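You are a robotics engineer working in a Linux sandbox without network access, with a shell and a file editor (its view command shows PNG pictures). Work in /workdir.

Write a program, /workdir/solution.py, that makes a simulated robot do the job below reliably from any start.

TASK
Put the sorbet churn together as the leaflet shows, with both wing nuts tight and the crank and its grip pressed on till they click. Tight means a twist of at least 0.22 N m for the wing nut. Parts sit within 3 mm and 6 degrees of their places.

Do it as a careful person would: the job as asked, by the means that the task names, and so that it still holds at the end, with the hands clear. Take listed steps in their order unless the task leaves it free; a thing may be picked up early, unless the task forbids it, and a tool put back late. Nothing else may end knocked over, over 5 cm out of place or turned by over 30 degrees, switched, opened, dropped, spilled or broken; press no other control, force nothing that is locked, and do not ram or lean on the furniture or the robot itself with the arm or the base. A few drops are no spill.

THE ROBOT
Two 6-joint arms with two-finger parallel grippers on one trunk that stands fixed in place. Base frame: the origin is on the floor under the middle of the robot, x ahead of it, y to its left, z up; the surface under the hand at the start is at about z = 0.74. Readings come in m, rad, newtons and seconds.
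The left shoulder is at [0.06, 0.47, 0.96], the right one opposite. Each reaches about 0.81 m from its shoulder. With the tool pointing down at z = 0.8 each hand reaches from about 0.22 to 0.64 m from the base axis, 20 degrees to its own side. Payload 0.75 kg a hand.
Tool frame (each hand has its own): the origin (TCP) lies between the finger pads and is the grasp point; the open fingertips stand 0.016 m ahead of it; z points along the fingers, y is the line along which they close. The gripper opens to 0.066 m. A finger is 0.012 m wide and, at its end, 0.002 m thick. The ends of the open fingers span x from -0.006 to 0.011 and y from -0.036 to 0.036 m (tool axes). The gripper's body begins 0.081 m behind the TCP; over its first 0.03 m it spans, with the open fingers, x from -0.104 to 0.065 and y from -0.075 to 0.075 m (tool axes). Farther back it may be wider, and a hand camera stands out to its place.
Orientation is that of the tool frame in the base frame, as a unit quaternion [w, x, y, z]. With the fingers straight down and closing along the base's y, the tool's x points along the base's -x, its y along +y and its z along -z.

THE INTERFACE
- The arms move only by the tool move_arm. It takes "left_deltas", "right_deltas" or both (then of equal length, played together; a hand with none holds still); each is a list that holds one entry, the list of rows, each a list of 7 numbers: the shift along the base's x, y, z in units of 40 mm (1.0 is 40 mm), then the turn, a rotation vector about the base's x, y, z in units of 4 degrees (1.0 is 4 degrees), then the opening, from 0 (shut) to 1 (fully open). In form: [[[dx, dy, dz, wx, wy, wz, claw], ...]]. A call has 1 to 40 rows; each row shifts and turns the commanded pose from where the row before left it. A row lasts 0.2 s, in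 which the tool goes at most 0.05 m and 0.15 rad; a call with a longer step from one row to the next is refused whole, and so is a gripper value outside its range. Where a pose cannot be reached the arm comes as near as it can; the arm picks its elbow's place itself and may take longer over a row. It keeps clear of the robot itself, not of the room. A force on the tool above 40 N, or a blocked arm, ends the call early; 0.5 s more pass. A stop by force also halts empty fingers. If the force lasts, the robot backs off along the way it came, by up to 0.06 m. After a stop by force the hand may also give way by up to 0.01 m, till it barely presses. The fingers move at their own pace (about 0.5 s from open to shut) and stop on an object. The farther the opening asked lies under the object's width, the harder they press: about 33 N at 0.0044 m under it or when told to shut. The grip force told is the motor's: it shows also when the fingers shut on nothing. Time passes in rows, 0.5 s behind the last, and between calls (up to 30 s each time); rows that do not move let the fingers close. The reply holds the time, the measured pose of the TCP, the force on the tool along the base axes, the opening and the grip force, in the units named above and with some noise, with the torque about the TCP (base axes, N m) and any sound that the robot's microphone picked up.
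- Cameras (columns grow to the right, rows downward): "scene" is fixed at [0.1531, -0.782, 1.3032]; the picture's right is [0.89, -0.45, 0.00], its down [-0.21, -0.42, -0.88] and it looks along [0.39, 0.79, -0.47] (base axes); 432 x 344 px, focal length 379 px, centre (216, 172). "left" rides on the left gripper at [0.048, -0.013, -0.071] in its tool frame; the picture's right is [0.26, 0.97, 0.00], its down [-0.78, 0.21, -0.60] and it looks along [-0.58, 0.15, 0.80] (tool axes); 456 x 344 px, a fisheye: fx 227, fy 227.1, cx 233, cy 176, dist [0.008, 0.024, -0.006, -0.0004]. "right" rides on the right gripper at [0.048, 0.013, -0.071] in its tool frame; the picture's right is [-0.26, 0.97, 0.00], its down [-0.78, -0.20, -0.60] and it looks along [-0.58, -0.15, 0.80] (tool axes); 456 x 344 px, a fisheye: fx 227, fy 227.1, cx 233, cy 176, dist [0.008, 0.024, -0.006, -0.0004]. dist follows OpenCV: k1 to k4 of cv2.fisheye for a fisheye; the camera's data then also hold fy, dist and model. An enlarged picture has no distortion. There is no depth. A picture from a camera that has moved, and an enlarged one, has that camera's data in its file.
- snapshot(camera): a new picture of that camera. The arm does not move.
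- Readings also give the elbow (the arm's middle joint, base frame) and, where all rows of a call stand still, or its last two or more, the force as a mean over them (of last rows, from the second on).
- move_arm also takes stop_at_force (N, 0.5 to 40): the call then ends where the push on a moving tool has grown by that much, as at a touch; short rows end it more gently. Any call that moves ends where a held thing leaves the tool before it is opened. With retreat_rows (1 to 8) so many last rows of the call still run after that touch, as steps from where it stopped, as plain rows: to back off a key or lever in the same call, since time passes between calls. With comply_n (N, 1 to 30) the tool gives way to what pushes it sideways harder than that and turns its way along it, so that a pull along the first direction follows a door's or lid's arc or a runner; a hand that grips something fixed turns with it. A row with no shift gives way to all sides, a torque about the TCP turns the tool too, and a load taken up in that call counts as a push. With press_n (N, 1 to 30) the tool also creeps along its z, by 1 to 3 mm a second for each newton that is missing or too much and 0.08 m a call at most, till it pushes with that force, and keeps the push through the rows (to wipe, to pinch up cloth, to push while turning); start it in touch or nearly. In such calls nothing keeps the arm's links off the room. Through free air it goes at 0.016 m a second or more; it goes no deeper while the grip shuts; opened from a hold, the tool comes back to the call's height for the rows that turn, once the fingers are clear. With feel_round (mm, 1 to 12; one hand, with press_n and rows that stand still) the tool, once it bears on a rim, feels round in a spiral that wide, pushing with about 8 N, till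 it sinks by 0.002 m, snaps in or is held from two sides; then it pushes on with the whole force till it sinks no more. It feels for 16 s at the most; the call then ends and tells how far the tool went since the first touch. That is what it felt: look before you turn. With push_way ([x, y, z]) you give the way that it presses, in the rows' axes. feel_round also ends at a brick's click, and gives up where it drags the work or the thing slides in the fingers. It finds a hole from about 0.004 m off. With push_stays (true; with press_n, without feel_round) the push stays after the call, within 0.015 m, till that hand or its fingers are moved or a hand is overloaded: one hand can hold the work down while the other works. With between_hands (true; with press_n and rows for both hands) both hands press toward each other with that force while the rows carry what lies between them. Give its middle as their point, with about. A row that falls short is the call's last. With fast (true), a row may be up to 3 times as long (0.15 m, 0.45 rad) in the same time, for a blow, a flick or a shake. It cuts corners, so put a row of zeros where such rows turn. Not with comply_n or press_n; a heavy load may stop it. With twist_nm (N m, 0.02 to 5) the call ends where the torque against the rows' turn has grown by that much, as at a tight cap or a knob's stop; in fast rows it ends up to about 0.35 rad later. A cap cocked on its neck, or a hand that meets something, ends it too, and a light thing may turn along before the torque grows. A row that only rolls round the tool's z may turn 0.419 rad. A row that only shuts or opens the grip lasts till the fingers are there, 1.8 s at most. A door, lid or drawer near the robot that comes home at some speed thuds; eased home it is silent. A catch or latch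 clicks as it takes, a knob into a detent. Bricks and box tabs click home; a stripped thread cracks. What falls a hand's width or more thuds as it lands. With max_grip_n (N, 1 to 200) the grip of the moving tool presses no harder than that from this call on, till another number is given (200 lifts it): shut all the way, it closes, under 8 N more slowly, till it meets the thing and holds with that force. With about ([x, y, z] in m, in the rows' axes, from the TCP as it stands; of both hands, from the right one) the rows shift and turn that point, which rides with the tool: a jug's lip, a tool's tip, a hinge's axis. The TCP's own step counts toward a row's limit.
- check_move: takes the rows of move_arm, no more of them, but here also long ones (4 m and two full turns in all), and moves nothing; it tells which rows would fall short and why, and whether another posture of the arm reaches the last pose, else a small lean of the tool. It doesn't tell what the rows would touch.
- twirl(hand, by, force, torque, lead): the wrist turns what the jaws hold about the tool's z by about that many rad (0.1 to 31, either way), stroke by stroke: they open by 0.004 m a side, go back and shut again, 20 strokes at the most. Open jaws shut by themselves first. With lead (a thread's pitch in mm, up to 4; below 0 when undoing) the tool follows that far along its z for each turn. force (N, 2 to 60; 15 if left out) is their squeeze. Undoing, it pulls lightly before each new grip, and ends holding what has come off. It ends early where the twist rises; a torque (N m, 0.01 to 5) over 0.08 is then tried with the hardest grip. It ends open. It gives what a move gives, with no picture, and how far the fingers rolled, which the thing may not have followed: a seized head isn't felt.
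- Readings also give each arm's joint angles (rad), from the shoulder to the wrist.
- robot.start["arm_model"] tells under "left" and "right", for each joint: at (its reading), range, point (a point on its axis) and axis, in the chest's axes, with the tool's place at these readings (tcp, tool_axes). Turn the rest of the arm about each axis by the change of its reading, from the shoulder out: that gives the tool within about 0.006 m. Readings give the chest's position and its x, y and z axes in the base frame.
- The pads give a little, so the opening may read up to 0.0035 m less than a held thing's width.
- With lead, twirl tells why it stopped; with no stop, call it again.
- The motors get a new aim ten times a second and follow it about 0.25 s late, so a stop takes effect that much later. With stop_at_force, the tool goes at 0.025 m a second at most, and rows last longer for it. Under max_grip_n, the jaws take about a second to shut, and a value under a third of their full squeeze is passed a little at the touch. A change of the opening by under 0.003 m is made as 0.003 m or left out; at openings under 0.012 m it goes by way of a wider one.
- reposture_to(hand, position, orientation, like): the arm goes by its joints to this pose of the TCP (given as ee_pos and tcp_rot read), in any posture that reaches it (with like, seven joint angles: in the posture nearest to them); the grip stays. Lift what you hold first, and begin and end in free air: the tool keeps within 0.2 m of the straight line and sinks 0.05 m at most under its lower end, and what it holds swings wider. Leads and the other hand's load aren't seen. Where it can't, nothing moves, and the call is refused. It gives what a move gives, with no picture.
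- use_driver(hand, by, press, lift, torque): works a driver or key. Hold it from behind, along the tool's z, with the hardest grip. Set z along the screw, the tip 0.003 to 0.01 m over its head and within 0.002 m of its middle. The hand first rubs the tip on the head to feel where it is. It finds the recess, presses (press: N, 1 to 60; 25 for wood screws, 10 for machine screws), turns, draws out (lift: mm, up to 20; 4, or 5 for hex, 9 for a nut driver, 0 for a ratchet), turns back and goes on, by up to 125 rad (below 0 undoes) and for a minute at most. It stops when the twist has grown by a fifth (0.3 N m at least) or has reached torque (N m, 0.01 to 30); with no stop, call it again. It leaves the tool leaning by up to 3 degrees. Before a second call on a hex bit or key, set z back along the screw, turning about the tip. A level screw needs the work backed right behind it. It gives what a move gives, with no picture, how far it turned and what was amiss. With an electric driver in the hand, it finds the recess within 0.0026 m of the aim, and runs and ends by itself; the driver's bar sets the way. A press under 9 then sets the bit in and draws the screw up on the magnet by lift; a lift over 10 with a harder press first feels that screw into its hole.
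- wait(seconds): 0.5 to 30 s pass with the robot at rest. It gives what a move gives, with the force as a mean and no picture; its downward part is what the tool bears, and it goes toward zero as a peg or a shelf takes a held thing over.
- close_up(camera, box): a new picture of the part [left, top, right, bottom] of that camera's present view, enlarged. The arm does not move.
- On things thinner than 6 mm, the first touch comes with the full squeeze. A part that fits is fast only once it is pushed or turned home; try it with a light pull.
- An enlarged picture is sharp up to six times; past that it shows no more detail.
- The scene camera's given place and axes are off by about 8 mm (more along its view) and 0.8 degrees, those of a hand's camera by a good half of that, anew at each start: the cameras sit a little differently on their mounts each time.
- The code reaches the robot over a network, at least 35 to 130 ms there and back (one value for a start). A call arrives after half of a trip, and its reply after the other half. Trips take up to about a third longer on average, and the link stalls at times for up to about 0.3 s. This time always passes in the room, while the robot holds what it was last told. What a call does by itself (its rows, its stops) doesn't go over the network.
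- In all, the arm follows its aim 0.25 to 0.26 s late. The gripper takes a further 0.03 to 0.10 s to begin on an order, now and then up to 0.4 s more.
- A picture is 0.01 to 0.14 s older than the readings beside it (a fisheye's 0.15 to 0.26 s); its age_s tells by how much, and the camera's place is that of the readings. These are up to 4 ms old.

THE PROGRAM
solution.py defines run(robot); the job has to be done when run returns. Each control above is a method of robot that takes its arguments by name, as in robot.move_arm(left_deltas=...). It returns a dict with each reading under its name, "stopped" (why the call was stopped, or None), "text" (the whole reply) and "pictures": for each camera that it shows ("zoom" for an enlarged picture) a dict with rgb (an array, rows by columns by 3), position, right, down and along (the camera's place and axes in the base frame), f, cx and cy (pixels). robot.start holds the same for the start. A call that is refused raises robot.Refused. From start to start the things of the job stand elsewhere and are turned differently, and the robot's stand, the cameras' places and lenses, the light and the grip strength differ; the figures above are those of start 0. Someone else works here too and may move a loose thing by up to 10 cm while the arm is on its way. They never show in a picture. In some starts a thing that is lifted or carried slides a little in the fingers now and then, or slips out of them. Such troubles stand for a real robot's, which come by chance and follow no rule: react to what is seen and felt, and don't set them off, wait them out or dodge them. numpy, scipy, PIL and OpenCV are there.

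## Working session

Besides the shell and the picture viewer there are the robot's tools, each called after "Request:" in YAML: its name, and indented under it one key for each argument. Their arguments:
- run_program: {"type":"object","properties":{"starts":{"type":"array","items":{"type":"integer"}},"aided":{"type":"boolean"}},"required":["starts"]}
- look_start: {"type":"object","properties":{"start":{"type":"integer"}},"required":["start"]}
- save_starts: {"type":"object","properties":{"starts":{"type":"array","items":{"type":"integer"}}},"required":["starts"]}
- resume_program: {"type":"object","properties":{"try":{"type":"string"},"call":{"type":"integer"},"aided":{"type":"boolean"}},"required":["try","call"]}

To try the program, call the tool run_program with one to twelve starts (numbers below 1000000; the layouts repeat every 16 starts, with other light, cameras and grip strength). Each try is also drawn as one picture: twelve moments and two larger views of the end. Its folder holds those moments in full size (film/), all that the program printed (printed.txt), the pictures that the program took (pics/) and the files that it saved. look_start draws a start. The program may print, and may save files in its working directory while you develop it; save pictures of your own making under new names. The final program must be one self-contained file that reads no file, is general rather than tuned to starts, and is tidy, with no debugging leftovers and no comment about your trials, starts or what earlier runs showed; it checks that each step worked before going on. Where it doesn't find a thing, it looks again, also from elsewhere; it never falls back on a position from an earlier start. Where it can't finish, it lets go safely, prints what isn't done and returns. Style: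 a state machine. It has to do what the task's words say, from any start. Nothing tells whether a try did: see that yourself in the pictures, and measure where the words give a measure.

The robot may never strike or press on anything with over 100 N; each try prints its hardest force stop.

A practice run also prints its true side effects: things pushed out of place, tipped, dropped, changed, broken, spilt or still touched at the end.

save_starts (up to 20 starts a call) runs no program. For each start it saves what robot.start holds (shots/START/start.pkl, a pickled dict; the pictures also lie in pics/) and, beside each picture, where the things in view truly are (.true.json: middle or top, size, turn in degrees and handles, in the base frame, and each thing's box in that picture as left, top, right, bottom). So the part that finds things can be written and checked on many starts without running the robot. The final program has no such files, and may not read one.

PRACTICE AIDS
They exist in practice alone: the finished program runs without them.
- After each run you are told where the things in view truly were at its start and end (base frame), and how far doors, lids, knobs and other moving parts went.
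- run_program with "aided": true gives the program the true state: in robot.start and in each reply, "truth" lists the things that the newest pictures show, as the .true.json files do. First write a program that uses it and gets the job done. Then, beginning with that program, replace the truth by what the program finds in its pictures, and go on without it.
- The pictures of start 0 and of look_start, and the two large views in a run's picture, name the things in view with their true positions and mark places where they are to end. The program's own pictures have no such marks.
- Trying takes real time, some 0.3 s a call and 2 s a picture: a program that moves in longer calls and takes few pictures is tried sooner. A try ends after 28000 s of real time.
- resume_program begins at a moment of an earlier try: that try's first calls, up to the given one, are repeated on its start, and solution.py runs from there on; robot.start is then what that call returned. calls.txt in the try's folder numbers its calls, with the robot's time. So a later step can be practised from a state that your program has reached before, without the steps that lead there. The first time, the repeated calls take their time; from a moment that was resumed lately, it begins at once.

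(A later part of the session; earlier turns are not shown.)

```bash
cd /workdir && cat src/e_plan.py src/f_bench.py
```

```text
# ---------------------------------------------------------------------------------------------------- planning

HOVER, OPENING, REGRASP = .055, 16 * MM, 2.5


def lattice(xs, ys, zs, step):
    """Points on the faces of a box (mm)."""
    axes = [np.linspace(a, b, int((b - a) / step) + 2) for a, b in (xs, ys, zs)]
    points = np.array(list(itertools.product(*axes)))
    return points[((points == points.min(0)) | (points == points.max(0))).any(1)] * MM


def thinned(points, step):
    return points[np.unique(np.floor(points / step), axis=0, return_index=True)[1]]


def spread_out(points, count, first=0):
    """The numbers of some points that lie far from each other."""
    chosen = [first]
    while len(chosen) < min(count, len(points)):
        chosen.append(int(norm(points[:, None] - points[chosen]).min(1).argmax()))
    return chosen


FINGER_POINTS = np.r_[thinned(FINGER.points, .012), [(x * MM, y * MM, .016) for x in both(5.5) for y in (1, 3)]]
BODY_POINTS = np.concatenate([lattice(both(22), both(75), (-105, -78), 22), lattice((38, 65), both(24), (-90, -64), 25),
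                              lattice((-104, -40), both(28), (-150, -84), 30), lattice(both(40), both(36), (-235, -120), 38)])
FOREARM_POINTS = lattice(both(30), both(30), (60, 280), 60)


def hand_points(gap):
    side = FINGER_POINTS + (0, gap / 2, 0)
    return np.concatenate([side, side * (1, -1, 1), BODY_POINTS])


class Part:
    """A part and where it is: loose on the table, or fitted in the churn."""

    def __init__(self, name, pose=None):
        self.name, self.kind, self.shape = name, KINDS[name], SHAPES[name]
        self.fitted, self.failed = False, []
        self.put(pose)

    def put(self, pose):
        self.pose = pose
        if pose is not None:
            self.skin = np.r_[self.shape.from_above(pose, 3 * MM)[0], move(pose, self.shape.points)]

    @property
    def middle(self):
        return move(self.pose, self.shape.middle)


class Room:
    """The heights of what stands on the table, and balls round the other arm: what a hand has to keep clear of."""
    STEP, LOW, CELLS = 4 * MM, np.array([-.2, -1.]), (320, 500)
    MARGINS = ((1, 2 * MM), (2, 8 * MM), (4, 22 * MM))
    PLACES = LOW + STEP * (np.moveaxis(np.indices(CELLS), 0, -1) + .5)

    def __init__(self, ground, skins=(), arms=()):
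        self.heights, self.arms = ground.copy(), arms
        for skin in skins:
            np.maximum.at(self.heights.reshape(-1), self.cell(skin), skin[:, 2])
        self.grown = np.array([cv2.dilate(self.heights, cv2.getStructuringElement(cv2.MORPH_ELLIPSE, (2 * n + 1,) * 2))
                               + over for n, over in self.MARGINS]).reshape(len(self.MARGINS), -1)

    @classmethod
    def cell(cls, points):
        i, j = (np.clip(((points[..., k] - cls.LOW[k]) / cls.STEP).astype(int), 0, cls.CELLS[k] - 1) for k in range(2))
        return i * cls.CELLS[1] + j

    def over(self, points, margin):
        return points[..., 2] - self.grown[margin, self.cell(points)]

    def clear(self, hand, q, points, margin):
        """Whether the arm, with points that ride on its tool, is clear at each of the joint angles."""
        upper, fore, tool = links(hand, q)
        margin = np.broadcast_to(margin, len(q))[:, None]
        clear = np.ones(len(q), bool)
        for some in (points[::7], points):
            for k in np.array_split(np.flatnonzero(clear), len(q) // 1000 + 1):
                clear[k] = self.over(move(tool[k], some), margin[k]).min(1) > -2 * MM
        k = np.flatnonzero(clear)
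        arm, own = move(fore[k], FOREARM_POINTS), move(tool[k], points[::5])
        clear[k] = self.over(arm, 2).min(1) > 0
        for height in (.1, .17, .24):
            clear[k] &= norm(own - move(upper[k], (0, 0, height))[:, None]).min(1) > .065
        for other in self.arms:
            for centre, radius in self.balls(other) if other.hand != hand else ():
                clear[k] &= norm(np.concatenate([own, arm[:, ::3]], 1) - centre).min(1) > radius + .025
        return clear

    @staticmethod
    def balls(arm):
        _, fore, tool = links(arm.hand, arm.q)
        return [(move(link, np.array(point) * MM), radius * MM) for link, point, radius in (
            (tool, (0, 0, -25), 55), (tool, (0, 0, -95), 85), (tool, (-70, 0, -115), 55), (tool, (0, 0, -190), 65),
            (fore, (0, 0, 220), 55), (fore, (0, 0, 140), 55), (fore, (0, 0, 60), 55), (fore, (0, 0, 0), 65))]

    def cost(self, hand, tools, gap, rise):
        """How awkward each tool pose is to come to from behind and from `rise` over it; infinite if it is not."""
        q, high, behind = (inverse(hand, poses) for poses in (tools, raised(tools, rise), backed(tools, min(rise, HOVER))))
        k = np.flatnonzero(within(np.array([q, high, behind]), .03).all(0)
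                           & (np.maximum(abs(q - high), abs(q - behind)).max(1) < 1.2))
        k = k[self.clear(hand, q[k], hand_points(gap), 0)]
        k = k[self.clear(hand, behind[k], hand_points(gap), 1)]
        cost = np.full(len(q), np.inf)
        q, least = q[k], np.min([q[k], high[k], behind[k]], 0)
        cost[k] = ((slant(-tools[k, :3, 2]) / .6) ** 2 + 12 * np.maximum(1.05 - least[:, 2], 0) ** 2
                   + 8 * np.maximum(.6 - least[:, 4], 0) ** 2 + 20 * np.maximum(q[:, 1] - 1.1, 0)
                   + .1 * q[:, 3] ** 2 + .03 * q[:, 5] ** 2 + 2. * ~self.clear(hand, q, hand_points(gap + 8 * MM), 0))
        return cost

    def route(self, hand, start, goal, points, rng):
        """Joint angles from start to goal that keep clear, by way of raised postures if need be; or None."""
        ends = forward(hand, np.array([start, goal]))

        def leg(a, b):
            return np.linspace(a, b, int(abs(b - a).max() / .025) + 2)

        def free(a, b):
            q = leg(a, b)
            corners = move(forward(hand, q), points[::40])
            away = np.min([norm(corners - move(end, points[::40])).max(1) for end in ends], 0)
            q, away = q[away > .012], away[away > .012]
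            return not len(q) or self.clear(hand, q, points, np.digitize(away, (.035, .08))).all()

        def vias(q):
            lifts = np.outer(np.arange(0, 1, .12), (0, -1, .2, 0, .6, 0))
            ups = inverse(hand, raised(forward(hand, q), np.arange(.04, .25, .04)))
            loose = np.abs(rng.normal(0, .6, (25, 1))) * lifts[5] + rng.normal(0, .2, (25, 6))
            tried = np.clip(np.r_[q + lifts, ups[within(ups)], q + loose], np.minimum(Q_LOW, q), np.maximum(Q_HIGH, q))
            return [via for via in tried if free(q, via)]

        if free(start, goal):
            return leg(start, goal)
        ways = sorted(((start, a, b, goal) for a, b in itertools.product(vias(start), vias(goal))),
                      key=lambda way: norm(np.diff(way, axis=0) * (1, 1, .8, .4, .5, .2)).sum())
        for way in ways[:400]:
            if free(way[1], way[2]):
                return np.concatenate([leg(a, b) for a, b in zip(way, way[1:])])
        return None

    def vantages(self, arm, target, distance, direction, cone, rng, count=4000):
        """Joint angles from which the camera sees the target over its fingers, and how far each strays from the wish."""
        towards = unit(direction + cone * rng.normal(0, .6, (count, 3)))
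        length = distance * np.exp(rng.normal(0, .15, count))
        sight = turn('x', .07 * SIDE[arm.hand]) @ turn('y', -.3)
        tools = (frame(p=target + towards * length[:, None]) @ turn('z', heading(towards)) @ turn('y', slant(towards)) @ DOWN
                 @ turn('z', rng.uniform(-np.pi, np.pi, count)) @ inv(sight) @ shift(*-arm.calibration.mount[:3, 3]))
        q = inverse(arm.hand, tools)
        ray = target + towards[:, None] * np.arange(.03, distance * .7, .008)[:, None]
        k = np.flatnonzero(within(q, .1) & (abs(q[:, 3]) < 1.5) & (q[:, 4] > .3))
        k = k[self.clear(arm.hand, q[k], hand_points(OPEN), 2)]
        if len(k) < 10 and cone < 1:
            return self.vantages(arm, target, 1.1 * distance, direction, 1.5 * cone, rng)
        if not len(k):
            raise Trouble(f'the {arm.hand} camera has no place to look from')
        blocked = (ray[k, :, 2] < self.heights.flat[self.cell(ray[k])]).any(1)
        return q[k], (norm(towards[k] - unit(direction)) / cone) ** 2 + (np.log(length[k] / distance) / .25) ** 2 + 6 * blocked


Move = collections.namedtuple('Move', 'cost part hand grasp width pose is_goal')


def grasp_costs(room, kind, poses, rise, wanted=True):
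    """For each pose of a part, each hand and each grasp: the least cost over the part's like turns, and that turn."""
    costs = np.full((len(poses), len(HANDS), len(kind.grasps), len(kind.alike)), np.inf)
    wanted = np.broadcast_to(wanted, costs.shape[1:3])
    for (h, hand), width in itertools.product(enumerate(HANDS), np.unique(kind.widths)):
        g = np.flatnonzero(wanted[h] & (kind.widths == width))
        for k in np.array_split(np.arange(len(poses)), len(poses) * len(g) * len(kind.alike) // 20000 + 1):
            tools = poses[k, None, None] @ kind.alike @ kind.grasps[g, None]
            level = (abs(tools[..., 2, 1]) < .25) & (tools[..., 2, 2] < -.3)
            cost = np.full(level.shape, np.inf)
            cost[level] = room.cost(hand, tools[level], width + OPENING, rise)
            costs[k[:, None], h, g] = cost
    return costs.min(-1), costs.argmin(-1)


def cheapest_move(part, lift, goals, rise, stops, rooms, must_stop):
    """The first of the moves that bring a part to one of its goals, by way of stops on the table if need be.

    The rooms are those round the part, the stops and the goals.
    """
    kind, (room, stop_room, goal_room) = part.kind, rooms
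    take, take_turn = (a[0] for a in grasp_costs(room, kind, part.pose[None], lift))
    for hand, tool in part.failed:
        near = norm(offset(tool, part.pose @ kind.alike[take_turn] @ kind.grasps) * (30, 30, 30, 2, 2, 2)) < 1
        take[HANDS.index(hand)] += 2 * near[HANDS.index(hand)]
    ends, turns = grasp_costs(goal_room, kind, goals, rise, kind.fitting)
    if kind.swings:
        ends[:] = ends.min(-1, keepdims=True)
    direct, poses, first = ends.min(0), goals, ends + (np.inf if must_stop else 0)
    if (take + first).min() > 1.5 * REGRASP and np.isfinite(take).any() and not kind.swings:
        places, waste = stops()
        for wanted in (np.isfinite(take) | np.isfinite(direct), True):
            via, via_turns = grasp_costs(stop_room, kind, places, HOVER, wanted)
            onward = direct
            for _ in range(3):
                stopping = via + (REGRASP + waste + (via + onward).min((1, 2)))[:, None, None]
                onward = np.minimum(direct, stopping.min(0, initial=np.inf))
            if (take + stopping).min(initial=np.inf) < 4 * REGRASP:
                break
        poses, first, turns = np.r_[goals, places], np.r_[first, stopping], np.r_[turns, via_turns]
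    total = take + first
    p, h, g = np.unravel_index(total.argmin(), total.shape)
    start_turn = kind.alike[take_turn[h, g]]
    return Move(total.min(), part, HANDS[h], start_turn @ kind.grasps[g], kind.widths[g],
                poses[p] @ kind.alike[turns[p, h, g]] @ inv(start_turn), p < len(goals))


# ------------------------------------------------------------------------------------------------------- bench

ON_TABLE = (8, 8, .7, .2, .2, 10)
LEAST_QUALITY = {'tub': .3, 'can': .36, 'pack': .28, 'dasher': .32, 'lid': .38, 'bridge': .38, 'bush': .36, 'nut': .38,
                 'crank': .3, 'grip': .32}
WHOLE_TABLE = (.1, -.72), (.92, .62)
OVERVIEW = {'right': ((.3, -.05), (.3, -.25), (.3, -.47), (.5, -.45), (.68, -.52), (.68, -.33), (.5, -.25), (.64, -.15)),
            'left': ((.33, .12), (.55, .2), (.55, .42), (.33, .38))}


class Lost(Trouble):
    """A part is not where it was."""

    def __init__(self, part):
        super().__init__(f'the {part.name} is not where it was')
        self.part = part


class Bench:
    """The arms, the table and the parts on it, with the skills of moving about and finding things."""

    def __init__(self, robot):
        self.rng = np.random.default_rng(0)
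        self.arms = {hand: Arm(robot, hand) for hand in HANDS}
        self.parts = [Part(name) for name in ('tub', 'pack', 'pack', 'pack', 'pack', 'can', 'lid', 'bridge', 'dasher',
                                              'crank', 'grip', 'bush', 'nut', 'nut')]
        self.tub = self.parts[0]
        x = Room.PLACES[..., 0]
        self.bare, self.front = None, .18
        self.ground = self.with_robot(TABLE + np.where(x > .6, .27, .21))

    @staticmethod
    def with_robot(heights):
        places = Room.PLACES
        heights = np.where((places[..., 0] < .1) & (abs(places[..., 1]) < .25), 1.6, heights)
        for shoulder in SHOULDER.values():
            heights = np.where(norm(places - shoulder[:2]) < .09, shoulder[2] + .03, heights)
        return np.float32(heights)

    def named(self, name):
        return [part for part in self.parts if part.name == name]

    def standing(self, *but):
        """The parts whose place is known and that are in no hand."""
        held = [arm.load.part for arm in self.arms.values() if arm.load]
        return [part for part in self.parts if part.pose is not None and part not in (*but, *held)]

    def others(self, *but):
        """The (shape, pose) of all that may hide something."""
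        return [(part.shape, part.pose) for part in self.standing(*but)] + [
            (arm.load.part.shape, arm.tool @ arm.load.pose) for arm in self.arms.values()
            if arm.load and arm.load.part not in but]

    def built(self, *but):
        """The tub and the parts that are fitted in it, and their shape as a whole."""
        parts, back = [part for part in self.standing(*but) if part.fitted or part is self.tub], inv(self.tub.pose)
        return parts, Shape([(colour, *(piece.moved(back @ part.pose) for piece in pieces))
                             for part in parts for colour, *pieces in part.shape.solids], 1.5 * MM)

    def room(self, *but, arms=False):
        return Room(self.ground, [part.skin for part in self.standing(*but)], list(self.arms.values()) if arms else ())

    # ---- moving

    def travel(self, arm, q, may_ask=True):
        """Goes to joint angles by a clear way; if there is none, the other arm is asked to make room."""
        points = hand_points(arm.gap)
        if arm.load:
            points = np.r_[points, move(arm.load.pose, thinned(arm.load.part.shape.points, .01))]
        path = self.room(arms=True).route(arm.hand, arm.q, q, points, self.rng)
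        if path is None and may_ask:
            self.park(self.other(arm))
            return self.travel(arm, q, False)
        if path is None:
            raise Trouble(f'the {arm.hand} arm has no clear way')
        arm.follow(path, .15 if arm.load else .19)
        arm.is_free()

    def park(self, arm):
        """Takes an arm up and out of the other's way."""
        q = inverse(arm.hand, shift(.2, -.68 * SIDE[arm.hand], 1.14) @ turn('z', -SIDE[arm.hand]) @ DOWN)
        if abs(arm.q - q)[:3].max() > .1:
            self.travel(arm, q, False)

    def other(self, arm):
        return self.arms[HANDS[1 - HANDS.index(arm.hand)]]

    def use(self, hand, point=None):
        """An arm, with the other out of its way: parked, unless it is far from the point where this one works."""
        other = self.other(self.arms[hand])
        if point is None or norm((other.tool[:3, 3] - point)[:2]) < .3 or SIDE[hand] * (point[1] - other.tool[1, 3]) > 0:
            self.park(other)
        return self.arms[hand]

    def nearest(self, point):
        return self.use('left' if point[1] > .06 else 'right')

    def aim(self, arm, target, distance, direction=None, cone=.35):
        """Brings a camera to look at the target, by default from as nearly over it as the arm likes."""
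        inward = (SHOULDER[arm.hand] - target) * (1, 1, 0)
        direction = UP + unit(inward) * max(norm(inward) - .5, 0) / .3 if direction is None else direction
        q, stray = self.room(arms=True).vantages(arm, target, distance, direction, cone, self.rng)
        self.travel(arm, q[(stray + .5 * norm((q - arm.q) * (1, 1, 1, 1, 1, .7))).argmin()])

    # ---- calibrating and finding

    def calibrate(self):
        """Finds the tub, and learns each arm's errors from views of it."""
        sightings, pictures = {arm.calibration: [] for arm in self.arms.values()}, []
        for hand in HANDS:
            arm = self.use(hand)
            inward = np.array([-.45, -.4 * SIDE[hand], 1])
            for y in (0, -.15, .15, -.3, .3):
                if self.tub.pose is None:
                    self.aim(arm, np.array([.52, y, TABLE + .1]), .42, inward)
                    self.sight_tub(arm, sightings)
            if self.tub.pose is None:
                raise Trouble('the tub is not to be seen')
            q, stray = self.room(arms=True).vantages(arm, self.tub.middle, .32, inward, .8, self.rng)
            q = q[stray < max(1.5, np.quantile(stray, .3))]
            q = q[spread_out(q * (1, 1, 1, 1, 1, .6), 7, norm(q - arm.q).argmin())]
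            for posture in sorted(q, key=lambda posture: posture[5] * np.sign(-arm.q[5] + 1e-9)):
                self.travel(arm, posture)
                self.sight_tub(arm, sightings)
            if len(sightings[arm.calibration]) < 4:
                raise Trouble(f'the {hand} arm could not be calibrated')
            pictures += [(arm, picture) for picture in self.overview(arm)]
        for arm, picture in pictures:
            arm.repose(picture, *picture.taken).slack = doubt(picture.pose, (.7, .7, .7, .1, .1, .1))
        return [picture for _, picture in pictures]

    @staticmethod
    def spot_tub(shape, chart, yaws, spread, guesses=()):
        """The best rough fit of the tub in a chart. Its dividers look alike a quarter turn on; its posts do not."""
        found = [pose @ turn('z', k * np.pi / 2) for _, pose in chart.find(shape, np.eye(4), yaws, 1) for k in range(2)]
        return max((Fit(shape, guess, doubt(guess, spread), chart.pictures, coarse=6 * MM, fine=MM)
                    for guess in (*found, *guesses)), key=lambda fit: fit.quality, default=None)

    def sight_tub(self, arm, sightings):
        tub, picture, wide = self.tub, arm.look(), (10, 10, 10, 3, 3, 5)
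        if tub.pose is None:
            fit = self.spot_tub(tub.shape, Chart([picture], (.25, -.4), (.85, .4)), tub.kind.yaws(np.eye(4)), wide)
        else:
            fit = self.spot_tub(tub.shape, Chart([picture], tub.pose[:2, 3] - .19, tub.pose[:2, 3] + .19),
                                heading(tub.pose[:, 0]) + np.array([-6, 0, 6]) * DEG, wide)
        if fit is None or tub.pose is not None and fit.pose[:3, 0] @ tub.pose[:3, 0] < .9:
            return
        closer = arm.look(move(fit.pose, tub.shape.points))
        fit = Fit(tub.shape, fit.pose, doubt(fit.pose, wide), [picture, closer], coarse=1.5 * MM)
        if fit.quality > LEAST_QUALITY['tub']:
            axes = np.kron(np.eye(2), picture.pose[:3, :3])
            spread = axes.T @ (fit.covariance + doubt(fit.pose, (.5, .5, .5, .1, .1, .1), picture.pose)) @ axes
            sightings[arm.calibration].append(
                (arm.read, inv(picture.pose) @ fit.pose, np.linalg.cholesky(np.linalg.inv(spread)).T))
            tub.put(calibrate(sightings, flat(fit.pose if tub.pose is None else tub.pose)))

    def overview(self, arm):
        pictures = []
        for place in OVERVIEW[arm.hand]:
            self.aim(arm, np.array([*place, TABLE]), .36)
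            pictures.append(arm.look())
        return pictures

    def survey(self, pictures):
        """Maps the table, finds all parts on it, and takes whatever else stands there for an obstacle."""
        chart = Chart(pictures, *WHOLE_TABLE)
        cells = ((Room.PLACES - chart.low) / chart.STEP)[..., ::-1]
        bare = cv2.remap(np.uint8(chart.bare()), np.float32(cells), None, cv2.INTER_NEAREST)
        bare = cv2.morphologyEx(bare, cv2.MORPH_OPEN, np.ones((3, 3)))
        x, y = np.moveaxis(Room.PLACES, -1, 0)
        self.bare = bare > 0
        self.hunt(chart, usual=True)
        self.search()
        footprints = np.concatenate([part.skin for part in self.standing()])
        self.front = chart.front(footprints[:, 0].min())
        self.bare &= x > self.front
        i, j = np.unravel_index(Room.cell(footprints), Room.CELLS)
        among = cv2.fillConvexPoly(np.zeros(Room.CELLS, np.uint8), cv2.convexHull(np.int32(np.c_[j, i])), 1) > 0
        unknown = np.uint8(~self.bare & ~among & (x > self.front) & (y < footprints[:, 1].max() + .1))
        for operation, size in ((cv2.MORPH_OPEN, 3), (cv2.MORPH_CLOSE, 11), (cv2.MORPH_OPEN, 10)):
            unknown = cv2.morphologyEx(unknown, operation, np.ones((size, size))) * ~among
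        depth = cv2.distanceTransform(unknown, cv2.DIST_L2, 3) * Room.STEP
        self.bare = (self.bare | among) & (y < footprints[:, 1].max() + .02)
        self.ground = self.with_robot(TABLE - 2 * MM + unknown * np.minimum(.02 + 1.6 * depth, .27))

    def missing(self):
        return [part for part in self.parts if part.pose is None]

    def search(self, near=None):
        """Looks for the missing parts: round a place first, then over the whole table, each time from elsewhere."""
        for whole in (False, False, True, True)[2 * (near is None):]:
            if not self.missing():
                return
            if whole:
                pictures = [picture for hand in HANDS for picture in self.overview(self.use(hand))]
            else:
                arm, pictures = self.nearest(near), []
                for _ in range(3):
                    self.aim(arm, near + (*self.rng.uniform(-.08, .08, 2), 0), .34)
                    pictures.append(arm.look())
            chart = Chart(pictures, *(WHOLE_TABLE if whole else (near[:2] - .26, near[:2] + .26)))
            for usual in (True, False):
                self.hunt(chart, usual)
        if self.missing():
            raise Trouble(f'the {self.missing()[0].name} is not to be found')

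    def hunt(self, chart, usual):
        """Looks in a chart for the missing parts, resting in their usual ways or in others."""
        cells = Room.cell(chart.places())
        from_table = cv2.distanceTransform(np.uint8(~self.bare), cv2.DIST_L2, 3).flat[cells] * Room.STEP
        for kind in dict.fromkeys(part.kind for part in self.missing()):
            wanted = [part for part in self.missing() if part.kind is kind]
            rests = kind.usual if usual else kind.rests[len(kind.usual):]
            taken = Room(np.zeros(Room.CELLS, np.float32), [part.skin for part in self.standing()]).grown[0][cells] > TABLE
            allowed = ~taken & (from_table < kind.shape.radius) & (chart.places()[..., 0] > self.front)
            found = sorted((candidate for rest in rests
                            for candidate in chart.find(kind.shape, rest, kind.yaws(rest), len(wanted) + 3, allowed)),
                           key=lambda candidate: -candidate[0])
            tried = []
            for place in (move(pose, kind.shape.middle) for _, pose in found):
                if wanted and len(tried) < len(wanted) + 4 and all(norm(place - other) > .025 for other in tried):
                    tried.append(place)
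                    fit = self.confirm(kind, place, chart.pictures)
                    known = [part.middle for part in self.standing() if part.kind is kind]
                    if fit and all(norm(move(fit.pose, kind.shape.middle) - other) > .018 for other in known):
                        wanted.pop().put(fit.pose)

    def confirm(self, kind, place, pictures):
        """The fit of a part near a place, if it is there: a small part is looked at from close by."""
        size = kind.shape.radius
        if size < .058:
            arm = self.nearest(place)
            self.aim(arm, place, .27)
            pictures = [arm.look(place + lattice(*[both(size / MM)] * 2, both(10), 30))]
        else:
            pictures = sorted((p for p in pictures if p.shows(place[None])[0]), key=lambda p: slant(p.eye - place))[:4]
        chart, fits = Chart(pictures, place[:2] - size - .04, place[:2] + size + .04), []
        near = norm(chart.places() - place[:2]) < .03
        for k, rest in enumerate(kind.rests):
            for _, pose in chart.find(kind.shape, rest, kind.yaws(rest), 1, near):
                spot = frame(p=(pose @ inv(rest))[:3, 3])
                for guess in (pose, spot @ turn('z', np.pi) @ inv(spot) @ pose)[:1 + (abs(rest[2, 2]) < .9)]:
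                    fit = Fit(kind.shape, guess, doubt(guess, ON_TABLE), pictures, self.others())
                    fits.append((fit.quality * (1 if k < len(kind.usual) else .8), fit))
        quality, fit = max(fits, key=lambda pair: pair[0], default=(0, None))
        return fit if quality > LEAST_QUALITY[kind.name] else None
```

```bash
cd /workdir && cat src/g_hands.py src/i_job.py
```

```text
# ---------------------------------------------------------------------------------------------------- handling

NEARLY, IN_HAND = (4, 4, 1.5, .5, .5, 5), (1.5, 1, 1.5, 2, 4, 3)
SWINGS = sorted(range(-35, 36, 5), key=abs)
AXLE, SPARE = .07, 14 * MM


class Load:
    """A part in a hand: its pose in the tool's frame and its width between the fingers."""

    def __init__(self, part, pose, width):
        self.part, self.pose, self.width = part, pose, width

    def fills(self, gap):
        return max(self.width - 4.5 * MM, .5 * MM) < gap < self.width + 2.5 * MM

    def swung(self, degrees):
        """The poses that the part has if it pivots between the finger pads."""
        return shift(z=.012) @ turn('y', np.array(degrees) * DEG) @ shift(z=-.012) @ self.pose


class Handler(Bench):
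    """Picks parts up, sets them down and draws the tub over the table."""

    def __init__(self, robot):
        super().__init__(robot)
        self.reserved = np.zeros((0, 3))

    def measure(self, part, guesses, spread, pictures, about=None):
        """The pose of a part in pictures, or None. The first guess will do if it fits well; else all are tried."""
        fits, least = [], LEAST_QUALITY[part.name]
        for guess in guesses:
            fits.append(Fit(part.shape, guess, doubt(guess, spread, about), pictures, self.others(part)))
            if fits[0].quality > least + .1:
                break
        fit = max(fits, key=lambda fit: fit.quality)
        return fit.pose if fit.quality > least else None

    def sight(self, arm, part, spread=NEARLY, spins=(0,)):
        """Measures a standing part with one camera."""
        picture = arm.look(move(part.pose, part.shape.points) + self.rng.uniform(-.01, .01, part.shape.points.shape))
        pose = self.measure(part, part.pose @ turn('z', np.array(spins) * DEG), spread, [picture])
        if pose is None:
            raise Lost(part)
        part.put(pose)

    def take(self, arm, part, grasp, width):
        """Shuts the fingers on a part, after a last look at it."""
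        arm.spread = width + OPENING
        arm.claw = min(arm.spread / OPEN, 1.)
        self.travel(arm, inverse(arm.hand, backed(part.pose @ grasp, HOVER)))
        self.sight(arm, part)
        tool = part.pose @ grasp
        tool = nudged(tool, np.r_[0, 0, 0, np.cross(tool[:3, 1], unit(tool[:3, 1] * (1, 1, 0)))])
        tool = raised(tool, max(part.skin[:, 2].min() + MM - move(tool, FINGER_POINTS)[:, 2].min(), 0))
        part.failed.append((arm.hand, tool))
        for height in (.035, .018, .007):
            arm.reach(raised(tool, height))
        arm.settle(tool, close=.9 * MM)
        if norm(arm.miss(tool)[:3]) > 4 * MM:
            raise Trouble(f'the fingers did not get to the {part.name}')
        arm.grip(0)
        load = Load(part, inv(tool) @ part.pose, width)
        if not load.fills(arm.gap):
            raise Trouble(f'the fingers did not get the {part.name}')
        part.failed.pop()
        arm.load = load

    def pick(self, arm, part, grasp, width, lift):
        self.take(arm, part, grasp, width)
        arm.rise(lift)
        if part.kind.swings:
            self.dangle(arm)
        self.feel(arm)

    @staticmethod
    def dangle(arm):
        """Slackens the grip by degrees, so that the part swings nearly upright, and tightens it again."""
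        for squeeze in (18, 12, 8, 6, 4, 200):
            arm.play(np.array([arm.aim] * 5), max_grip_n=squeeze)
        arm.load.pose = max(arm.load.swung(range(-180, 180)), key=lambda pose: (arm.tool @ pose)[2, 2])

    def feel(self, arm):
        """Measures how a part sits in the fingers, with that hand's camera."""
        load, tool = arm.load, arm.tool
        picture = arm.look(move(tool @ load.swung((-10, 10)), load.part.shape.points).reshape(-1, 3))
        pose = self.measure(load.part, tool @ load.swung(SWINGS), IN_HAND, [picture], tool @ shift(z=.012))
        if pose is not None:
            load.pose = inv(tool) @ pose

    def release(self, arm):
        """Opens the fingers and lifts them off."""
        arm.unload()
        arm.grip(arm.spread)
        arm.rise(HOVER)

    def set_down(self, arm, pose):
        part = arm.load.part
        self.travel(arm, inverse(arm.hand, raised(pose @ inv(arm.load.pose), HOVER)))
        self.feel(arm)
        tool = pose @ inv(arm.load.pose)
        for height in (.025, .007):
            arm.reach(raised(tool, height))
        arm.line(raised(tool, -3 * MM))
        self.release(arm)
        part.put(pose)
        self.sight(arm, part)

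    def put_back(self, arm):
        """Sets the held part down wherever the hand can."""
        load = arm.load
        places, waste = self.stops(load.part)
        poses = (places[:, None] @ load.part.kind.alike).reshape(-1, 4, 4)
        costs = self.room().cost(arm.hand, poses @ inv(load.pose), load.width + OPENING, HOVER)
        if costs.min(initial=np.inf) == np.inf:
            raise Trouble(f'there is no place to set the {load.part.name} down')
        self.set_down(arm, poses[(costs + np.repeat(waste, len(load.part.kind.alike))).argmin()])

    def stops(self, part):
        """Free places on the table for a part, and a cost for each that favours leaving wide spaces whole."""
        empty = self.bare & (self.room(part).heights < TABLE + MM) & (self.from_reserved(part) > .012)
        free = cv2.distanceTransform(np.uint8(empty), cv2.DIST_L2, 5) * Room.STEP
        reach = np.min([norm(Room.PLACES - shoulder[:2]) for shoulder in SHOULDER.values()], 0)
        poses = []
        for rest in part.kind.usual + [np.eye(4)] * (part.name == 'grip'):
            outline = thinned(move(rest, part.shape.points) * (1, 1, 0), .008)
            cells = (free > np.ptp(outline, axis=0)[:2].min() / 2 + SPARE) & (reach > .27) & (reach < .68)
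            spots = shift(*Room.PLACES[::2, ::2][cells[::2, ::2]].T, TABLE)
            for yaw in np.arange(0, 2 * np.pi if len(part.kind.yaws(rest)) > 1 else .1, np.pi / 6):
                fitting = spots[free.flat[Room.cell(move(spots @ turn('z', yaw), outline))].min(-1) > SPARE]
                while len(fitting):
                    spot = fitting[(free + .05 * reach).flat[Room.cell(fitting[:, :2, 3])].argmin()]
                    poses.append(spot @ turn('z', yaw) @ rest)
                    fitting = fitting[norm((fitting - spot)[:, :2, 3]) > .07]
        poses = np.array(poses).reshape(-1, 4, 4)
        return poses, 8 * np.minimum(free.flat[Room.cell(move(poses, part.shape.middle))], .1)

    # ---- the tub

    def tub_goal(self):
        """Where both arms reach into the tub, and the right hand stands upright over both studs."""
        x = max(self.front + .095, .38)
        reach = min(.5 + (x - .38) / 2, .53)
        way = np.array([x - SHOULDER['right'][0], 0])
        way[1] = np.sqrt(reach ** 2 - way[0] ** 2)
        now = heading(self.tub.pose[:, 0])
        return shift(*SHOULDER['right'][:2] + way, TABLE) @ turn('z', now + wrap(heading(way) + np.pi / 2 - now, np.pi))

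    def tub_is_handy(self):
        studs = move(self.tub.pose, [(k * STUD, 0, 0) for k in both(1)])
        miss = offset(self.tub.pose, self.tub_goal())
        return norm(studs[:, :2] - SHOULDER['right'][:2]).max() < .547 and norm(miss[:2]) < .025 and miss[0] < .015

    def tub_way(self, grip, goal):
        """The poses by which the tub, led by a point of its rim, comes to its goal: it trails like a cart."""
        axle = shift(*-AXLE * unit(grip[:2])) @ turn('z', heading(grip))
        start, end = self.tub.pose @ axle, goal @ axle
        way, first = end[:2, 3] - start[:2, 3], heading(start[:, 0])
        course = first + wrap(heading(way) - first) if norm(way) > .012 else first
        marks = np.array([(*start[:2, 3], first), (*start[:2, 3], course), (*end[:2, 3], course),
                          (*end[:2, 3], course + wrap(heading(end[:, 0]) - course))])
        length = np.r_[0, np.cumsum(norm(np.diff(marks, axis=0) * (1, 1, .16)) + 1e-9)]
        x, y, yaw = (np.interp(np.linspace(0, length[-1], 40), length, column) for column in marks.T)
        return shift(x, y, TABLE) @ turn('z', yaw) @ inv(axle), length[-1] / 39

    def plan_draw(self):
        """The hand, the grasp and the tub's poses of the pull that brings it nearest to its goal."""
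        tub, goal, plans = self.tub, self.tub_goal(), []
        room = Room(self.ground, [tub.skin])
        grasps = (tub.kind.alike[:, None] @ tub.kind.grasps).reshape(-1, 4, 4)
        for hand in HANDS:
            costs = room.cost(hand, tub.pose @ grasps, tub.kind.widths[0] + OPENING, HOVER)
            for grasp, cost in zip(grasps[costs < np.inf], costs[costs < np.inf]):
                poses, step = self.tub_way(grasp[:3, 3], goal)
                q = inverse(hand, poses @ grasp)
                good = within(q, .08) & (q[:, 4] > .3) & within(inverse(hand, raised(poses @ grasp, HOVER)), .03)
                done = int(np.cumprod(good & (abs(np.diff(q, axis=0, prepend=q[:1])).max(1) < .2)).sum())
                if done > 3:
                    left = norm(offset(poses[done - 1], goal) * (1, 1, 1, 0, 0, .1))
                    stretch = max(1.2 - q[:done, 2].min(), 0)
                    plans.append((left + .35 * step * done + .004 * cost + .12 * stretch, hand, grasp, poses[:done]))
        if not plans:
            raise Trouble('no hand can draw the tub')
        return min(plans, key=lambda plan: plan[0])[1:]

    def reserve(self, grasp, poses):
        """Notes the space that the tub and the hand that draws it pass through."""
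        goal = self.tub_goal()
        sweep = np.r_[poses, [nudged(poses[-1], k * offset(poses[-1], goal)) for k in np.linspace(0, 1, 20)]]
        tub = thinned(move(inv(self.tub.pose), self.tub.skin), 6 * MM)
        tub[:, 2] = np.where(norm(tub[:, :2]) < .1, 0, .095)
        tools = np.r_[poses @ grasp, backed(poses[[0, -1]] @ grasp, HOVER)]
        self.reserved = np.r_[move(sweep, tub).reshape(-1, 3), move(tools, hand_points(.03)).reshape(-1, 3)]

    def from_reserved(self, part):
        """How far each cell lies from the reserved space, as far as that is low enough to matter to a part."""
        outside = np.ones(Room.CELLS, np.uint8)
        outside.flat[Room.cell(self.reserved[self.reserved[:, 2] < part.skin[:, 2].max() + .015])] = 0
        return cv2.distanceTransform(outside, cv2.DIST_L2, 5) * Room.STEP

    def in_the_way(self):
        return [part for part in self.standing(self.tub)
                if not part.fitted and self.from_reserved(part).flat[Room.cell(part.skin)].min() < SPARE]

    def draw(self, hand, grasp, poses):
        """Draws the tub along in short steps, lifting a little so that it does not tip."""
        arm, tub = self.use(hand), self.tub
        self.take(arm, tub, grasp, tub.kind.widths[0])
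        marks, lift, stops = list(poses @ grasp), .016, 0
        for _ in range(110):
            step = arm.miss(marks[0]) * (1, 1, 0, 0, 0, 1)
            length = norm(step * (1, 1, 1, .1, .1, .1))
            if length < (.014 if len(marks) > 1 else .006):
                marks.pop(0)
            else:
                try:
                    arm.line(raised(arm.tool, lift) if lift else nudged(arm.tool, step * min(1, .014 / length)), .033)
                    lift = 0
                except Stop:
                    lift, stops = .016 + SAG, stops + 1
            if not marks or stops > 4:
                break
        arm.relax()
        self.release(arm)
        self.find_tub(arm)

    def find_tub(self, arm):
        """Measures the tub anew; what is fitted in it has gone along."""
        (parts, whole), before = self.built(), self.tub.pose
        near = flat(before)
        for distance in (.32, .42, .36):
            self.aim(arm, move(near, whole.middle), distance, np.array([-.4, -.4 * SIDE[arm.hand], 1]))
            picture = arm.look()
            chart = Chart([picture], near[:2, 3] - .25, near[:2, 3] + .25)
            pose = self.spot_tub(whole, chart, self.tub.kind.yaws(np.eye(4)), ON_TABLE, [near]).pose
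            pose = max(pose @ self.tub.kind.alike, key=lambda pose: pose[:3, 0] @ near[:3, 0])
            fit = Fit(whole, pose, doubt(pose, ON_TABLE), [picture, arm.look(move(pose, whole.points))], self.others(*parts))
            if fit.quality > LEAST_QUALITY['tub']:
                for part in parts:
                    part.put(fit.pose @ inv(before) @ part.pose)
                return
        raise Trouble('the tub is not to be seen')


# --------------------------------------------------------------------------------------------------------- job

ORDER = ('can', 'pack', 'dasher', 'lid', 'bridge', 'bush', 'nut', 'crank', 'grip')
FASTENING = {'nut': 'screw', 'crank': 'click', 'grip': 'click'}
PATIENCE = 8


class Job:
    """The state machine. Each state is a method that returns the name of the next one."""

    def __init__(self, robot):
        self.churn, self.state, self.move = Churn(robot), 'survey', None
        self.trouble, self.mishaps, self.fast = None, collections.Counter(), set()

    @property
    def arm(self):
        return self.churn.arms[self.move.hand]

    @property
    def part(self):
        return self.move and self.move.part

    def step(self):
        try:
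            self.state = getattr(self, self.state)()
        except (Trouble, ValueError) as trouble:
            print(f'{self.state}: {trouble}')
            self.trouble = trouble
            self.mishaps[self.part] += 1
            self.state = 'recover' if self.mishaps[self.part] < PATIENCE else 'finish'

    def survey(self):
        self.churn.survey(self.churn.calibrate())
        return 'choose'

    def choose(self):
        """Picks the next step of the leaflet."""
        churn = self.churn
        churn.search()
        if not any(part.fitted for part in churn.parts) and not churn.tub_is_handy():
            return 'draw_tub'
        churn.reserved = np.zeros((0, 3))
        for name in ORDER:
            parts = [part for part in churn.named(name) if not part.fitted]
            for part in parts:
                if part in self.fast or name not in FASTENING and churn.sits(part):
                    part.fitted = True
                    return 'choose'
                if name in FASTENING and churn.is_started(part) and (name == 'nut' or self.mishaps[part] % 3 < 2):
                    self.move = Move(0, part, 'right', None, None, part.pose, True)
                    return 'screw' if name == 'nut' else 'push_home'
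            if parts:
                return self.begin([churn.plan(part) for part in parts])
        return 'finish'

    def begin(self, moves):
        self.move = min(moves, key=lambda move: move.cost)
        if self.move.cost == np.inf:
            raise Trouble(f'no hand can move the {self.part.name}')
        return 'pick'

    def draw_tub(self):
        """Draws the tub nearer, or first clears its way."""
        plan = self.churn.plan_draw()
        self.churn.reserve(*plan[1:])
        parts = self.churn.in_the_way()
        if parts:
            wide = [part for part in parts if part.name in ('can', 'lid')]
            moves = [self.churn.plan(part, early=True) for part in wide]
            if all(move.cost == np.inf for move in moves):
                moves += [self.churn.plan(part, early=True) for part in parts if part not in wide]
            return self.begin(moves)
        self.churn.draw(*plan)
        return 'choose'

    def pick(self):
        arm = self.churn.use(self.move.hand, self.part.middle)
        self.churn.pick(arm, self.part, self.move.grasp, self.move.width, self.churn.lift(self.part))
        return 'insert' if self.move.is_goal else 'set_down'

    def set_down(self):
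        self.churn.set_down(self.churn.use(self.move.hand, self.move.pose[:3, 3]), self.move.pose)
        return 'choose'

    def insert(self):
        self.churn.insert(self.arm, self.churn.choose_seat(self.arm))
        return FASTENING.get(self.part.name, 'let_go')

    def screw(self):
        if self.arm.load:
            self.churn.start_nut(self.arm)
        self.churn.screw(self.arm, self.part)
        self.fast.add(self.part)
        self.churn.back_out(self.arm)
        return 'check'

    def click(self):
        if self.churn.click(self.arm):
            self.fast.add(self.part)
            if self.part.name == 'crank':
                self.churn.square_crank(self.arm)
        return 'let_go'

    def push_home(self):
        if not self.churn.push_home(self.part):
            raise Trouble(f'the {self.part.name} does not click')
        self.fast.add(self.part)
        return 'check'

    def let_go(self):
        self.churn.release(self.arm)
        self.arm.grip(OPEN)
        return 'check'

    def check(self):
        churn, part = self.churn, self.part
        churn.check(part, [part.pose] + [churn.nearest_seat(part, part.pose)] * (part not in self.fast))
        if not churn.sits(part):
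            raise Trouble(f'the {part.name} is beside its place')
        return 'choose'

    def recover(self):
        """Frees the hands, and finds out where things are."""
        churn = self.churn
        for arm in churn.arms.values():
            if arm.load and arm.load.part is churn.tub:
                self.trouble = Lost(arm.unload())
                arm.relax()
            elif arm.load and arm.load.part in self.fast:
                arm.unload()
            elif arm.load and not arm.load.fills(arm.gap):
                self.trouble = Lost(arm.unload())
            churn.back_out(arm)
        if isinstance(self.trouble, Lost) and self.trouble.part not in self.fast:
            churn.find_again(self.trouble.part)
        if churn.bare is None:
            return 'survey'
        if not (self.move and self.arm.load):
            return 'choose'
        churn.feel(self.arm)
        return 'insert' if self.move.is_goal and self.mishaps[self.part] % 3 else 'put_back'

    def put_back(self):
        self.churn.put_back(self.churn.use(self.move.hand))
        return 'choose'

    def finish(self):
        """Sets down what a hand still holds, takes the hands clear and tells what is not done."""
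        churn = self.churn
        for arm in sorted(churn.arms.values(), key=lambda arm: not arm.load):
            for action in (churn.back_out, churn.put_back, churn.park):
                try:
                    if arm.load or action != churn.put_back:
                        action(arm)
                except (Trouble, ValueError) as trouble:
                    print(f'finish: {trouble}')
        undone = [part.name for name in ORDER for part in churn.named(name) if not part.fitted]
        print('Not fitted: ' + ', '.join(undone) if undone else 'The churn is put together.')


def run(robot):
    job = Job(robot)
    while job.state:
        job.step()
```

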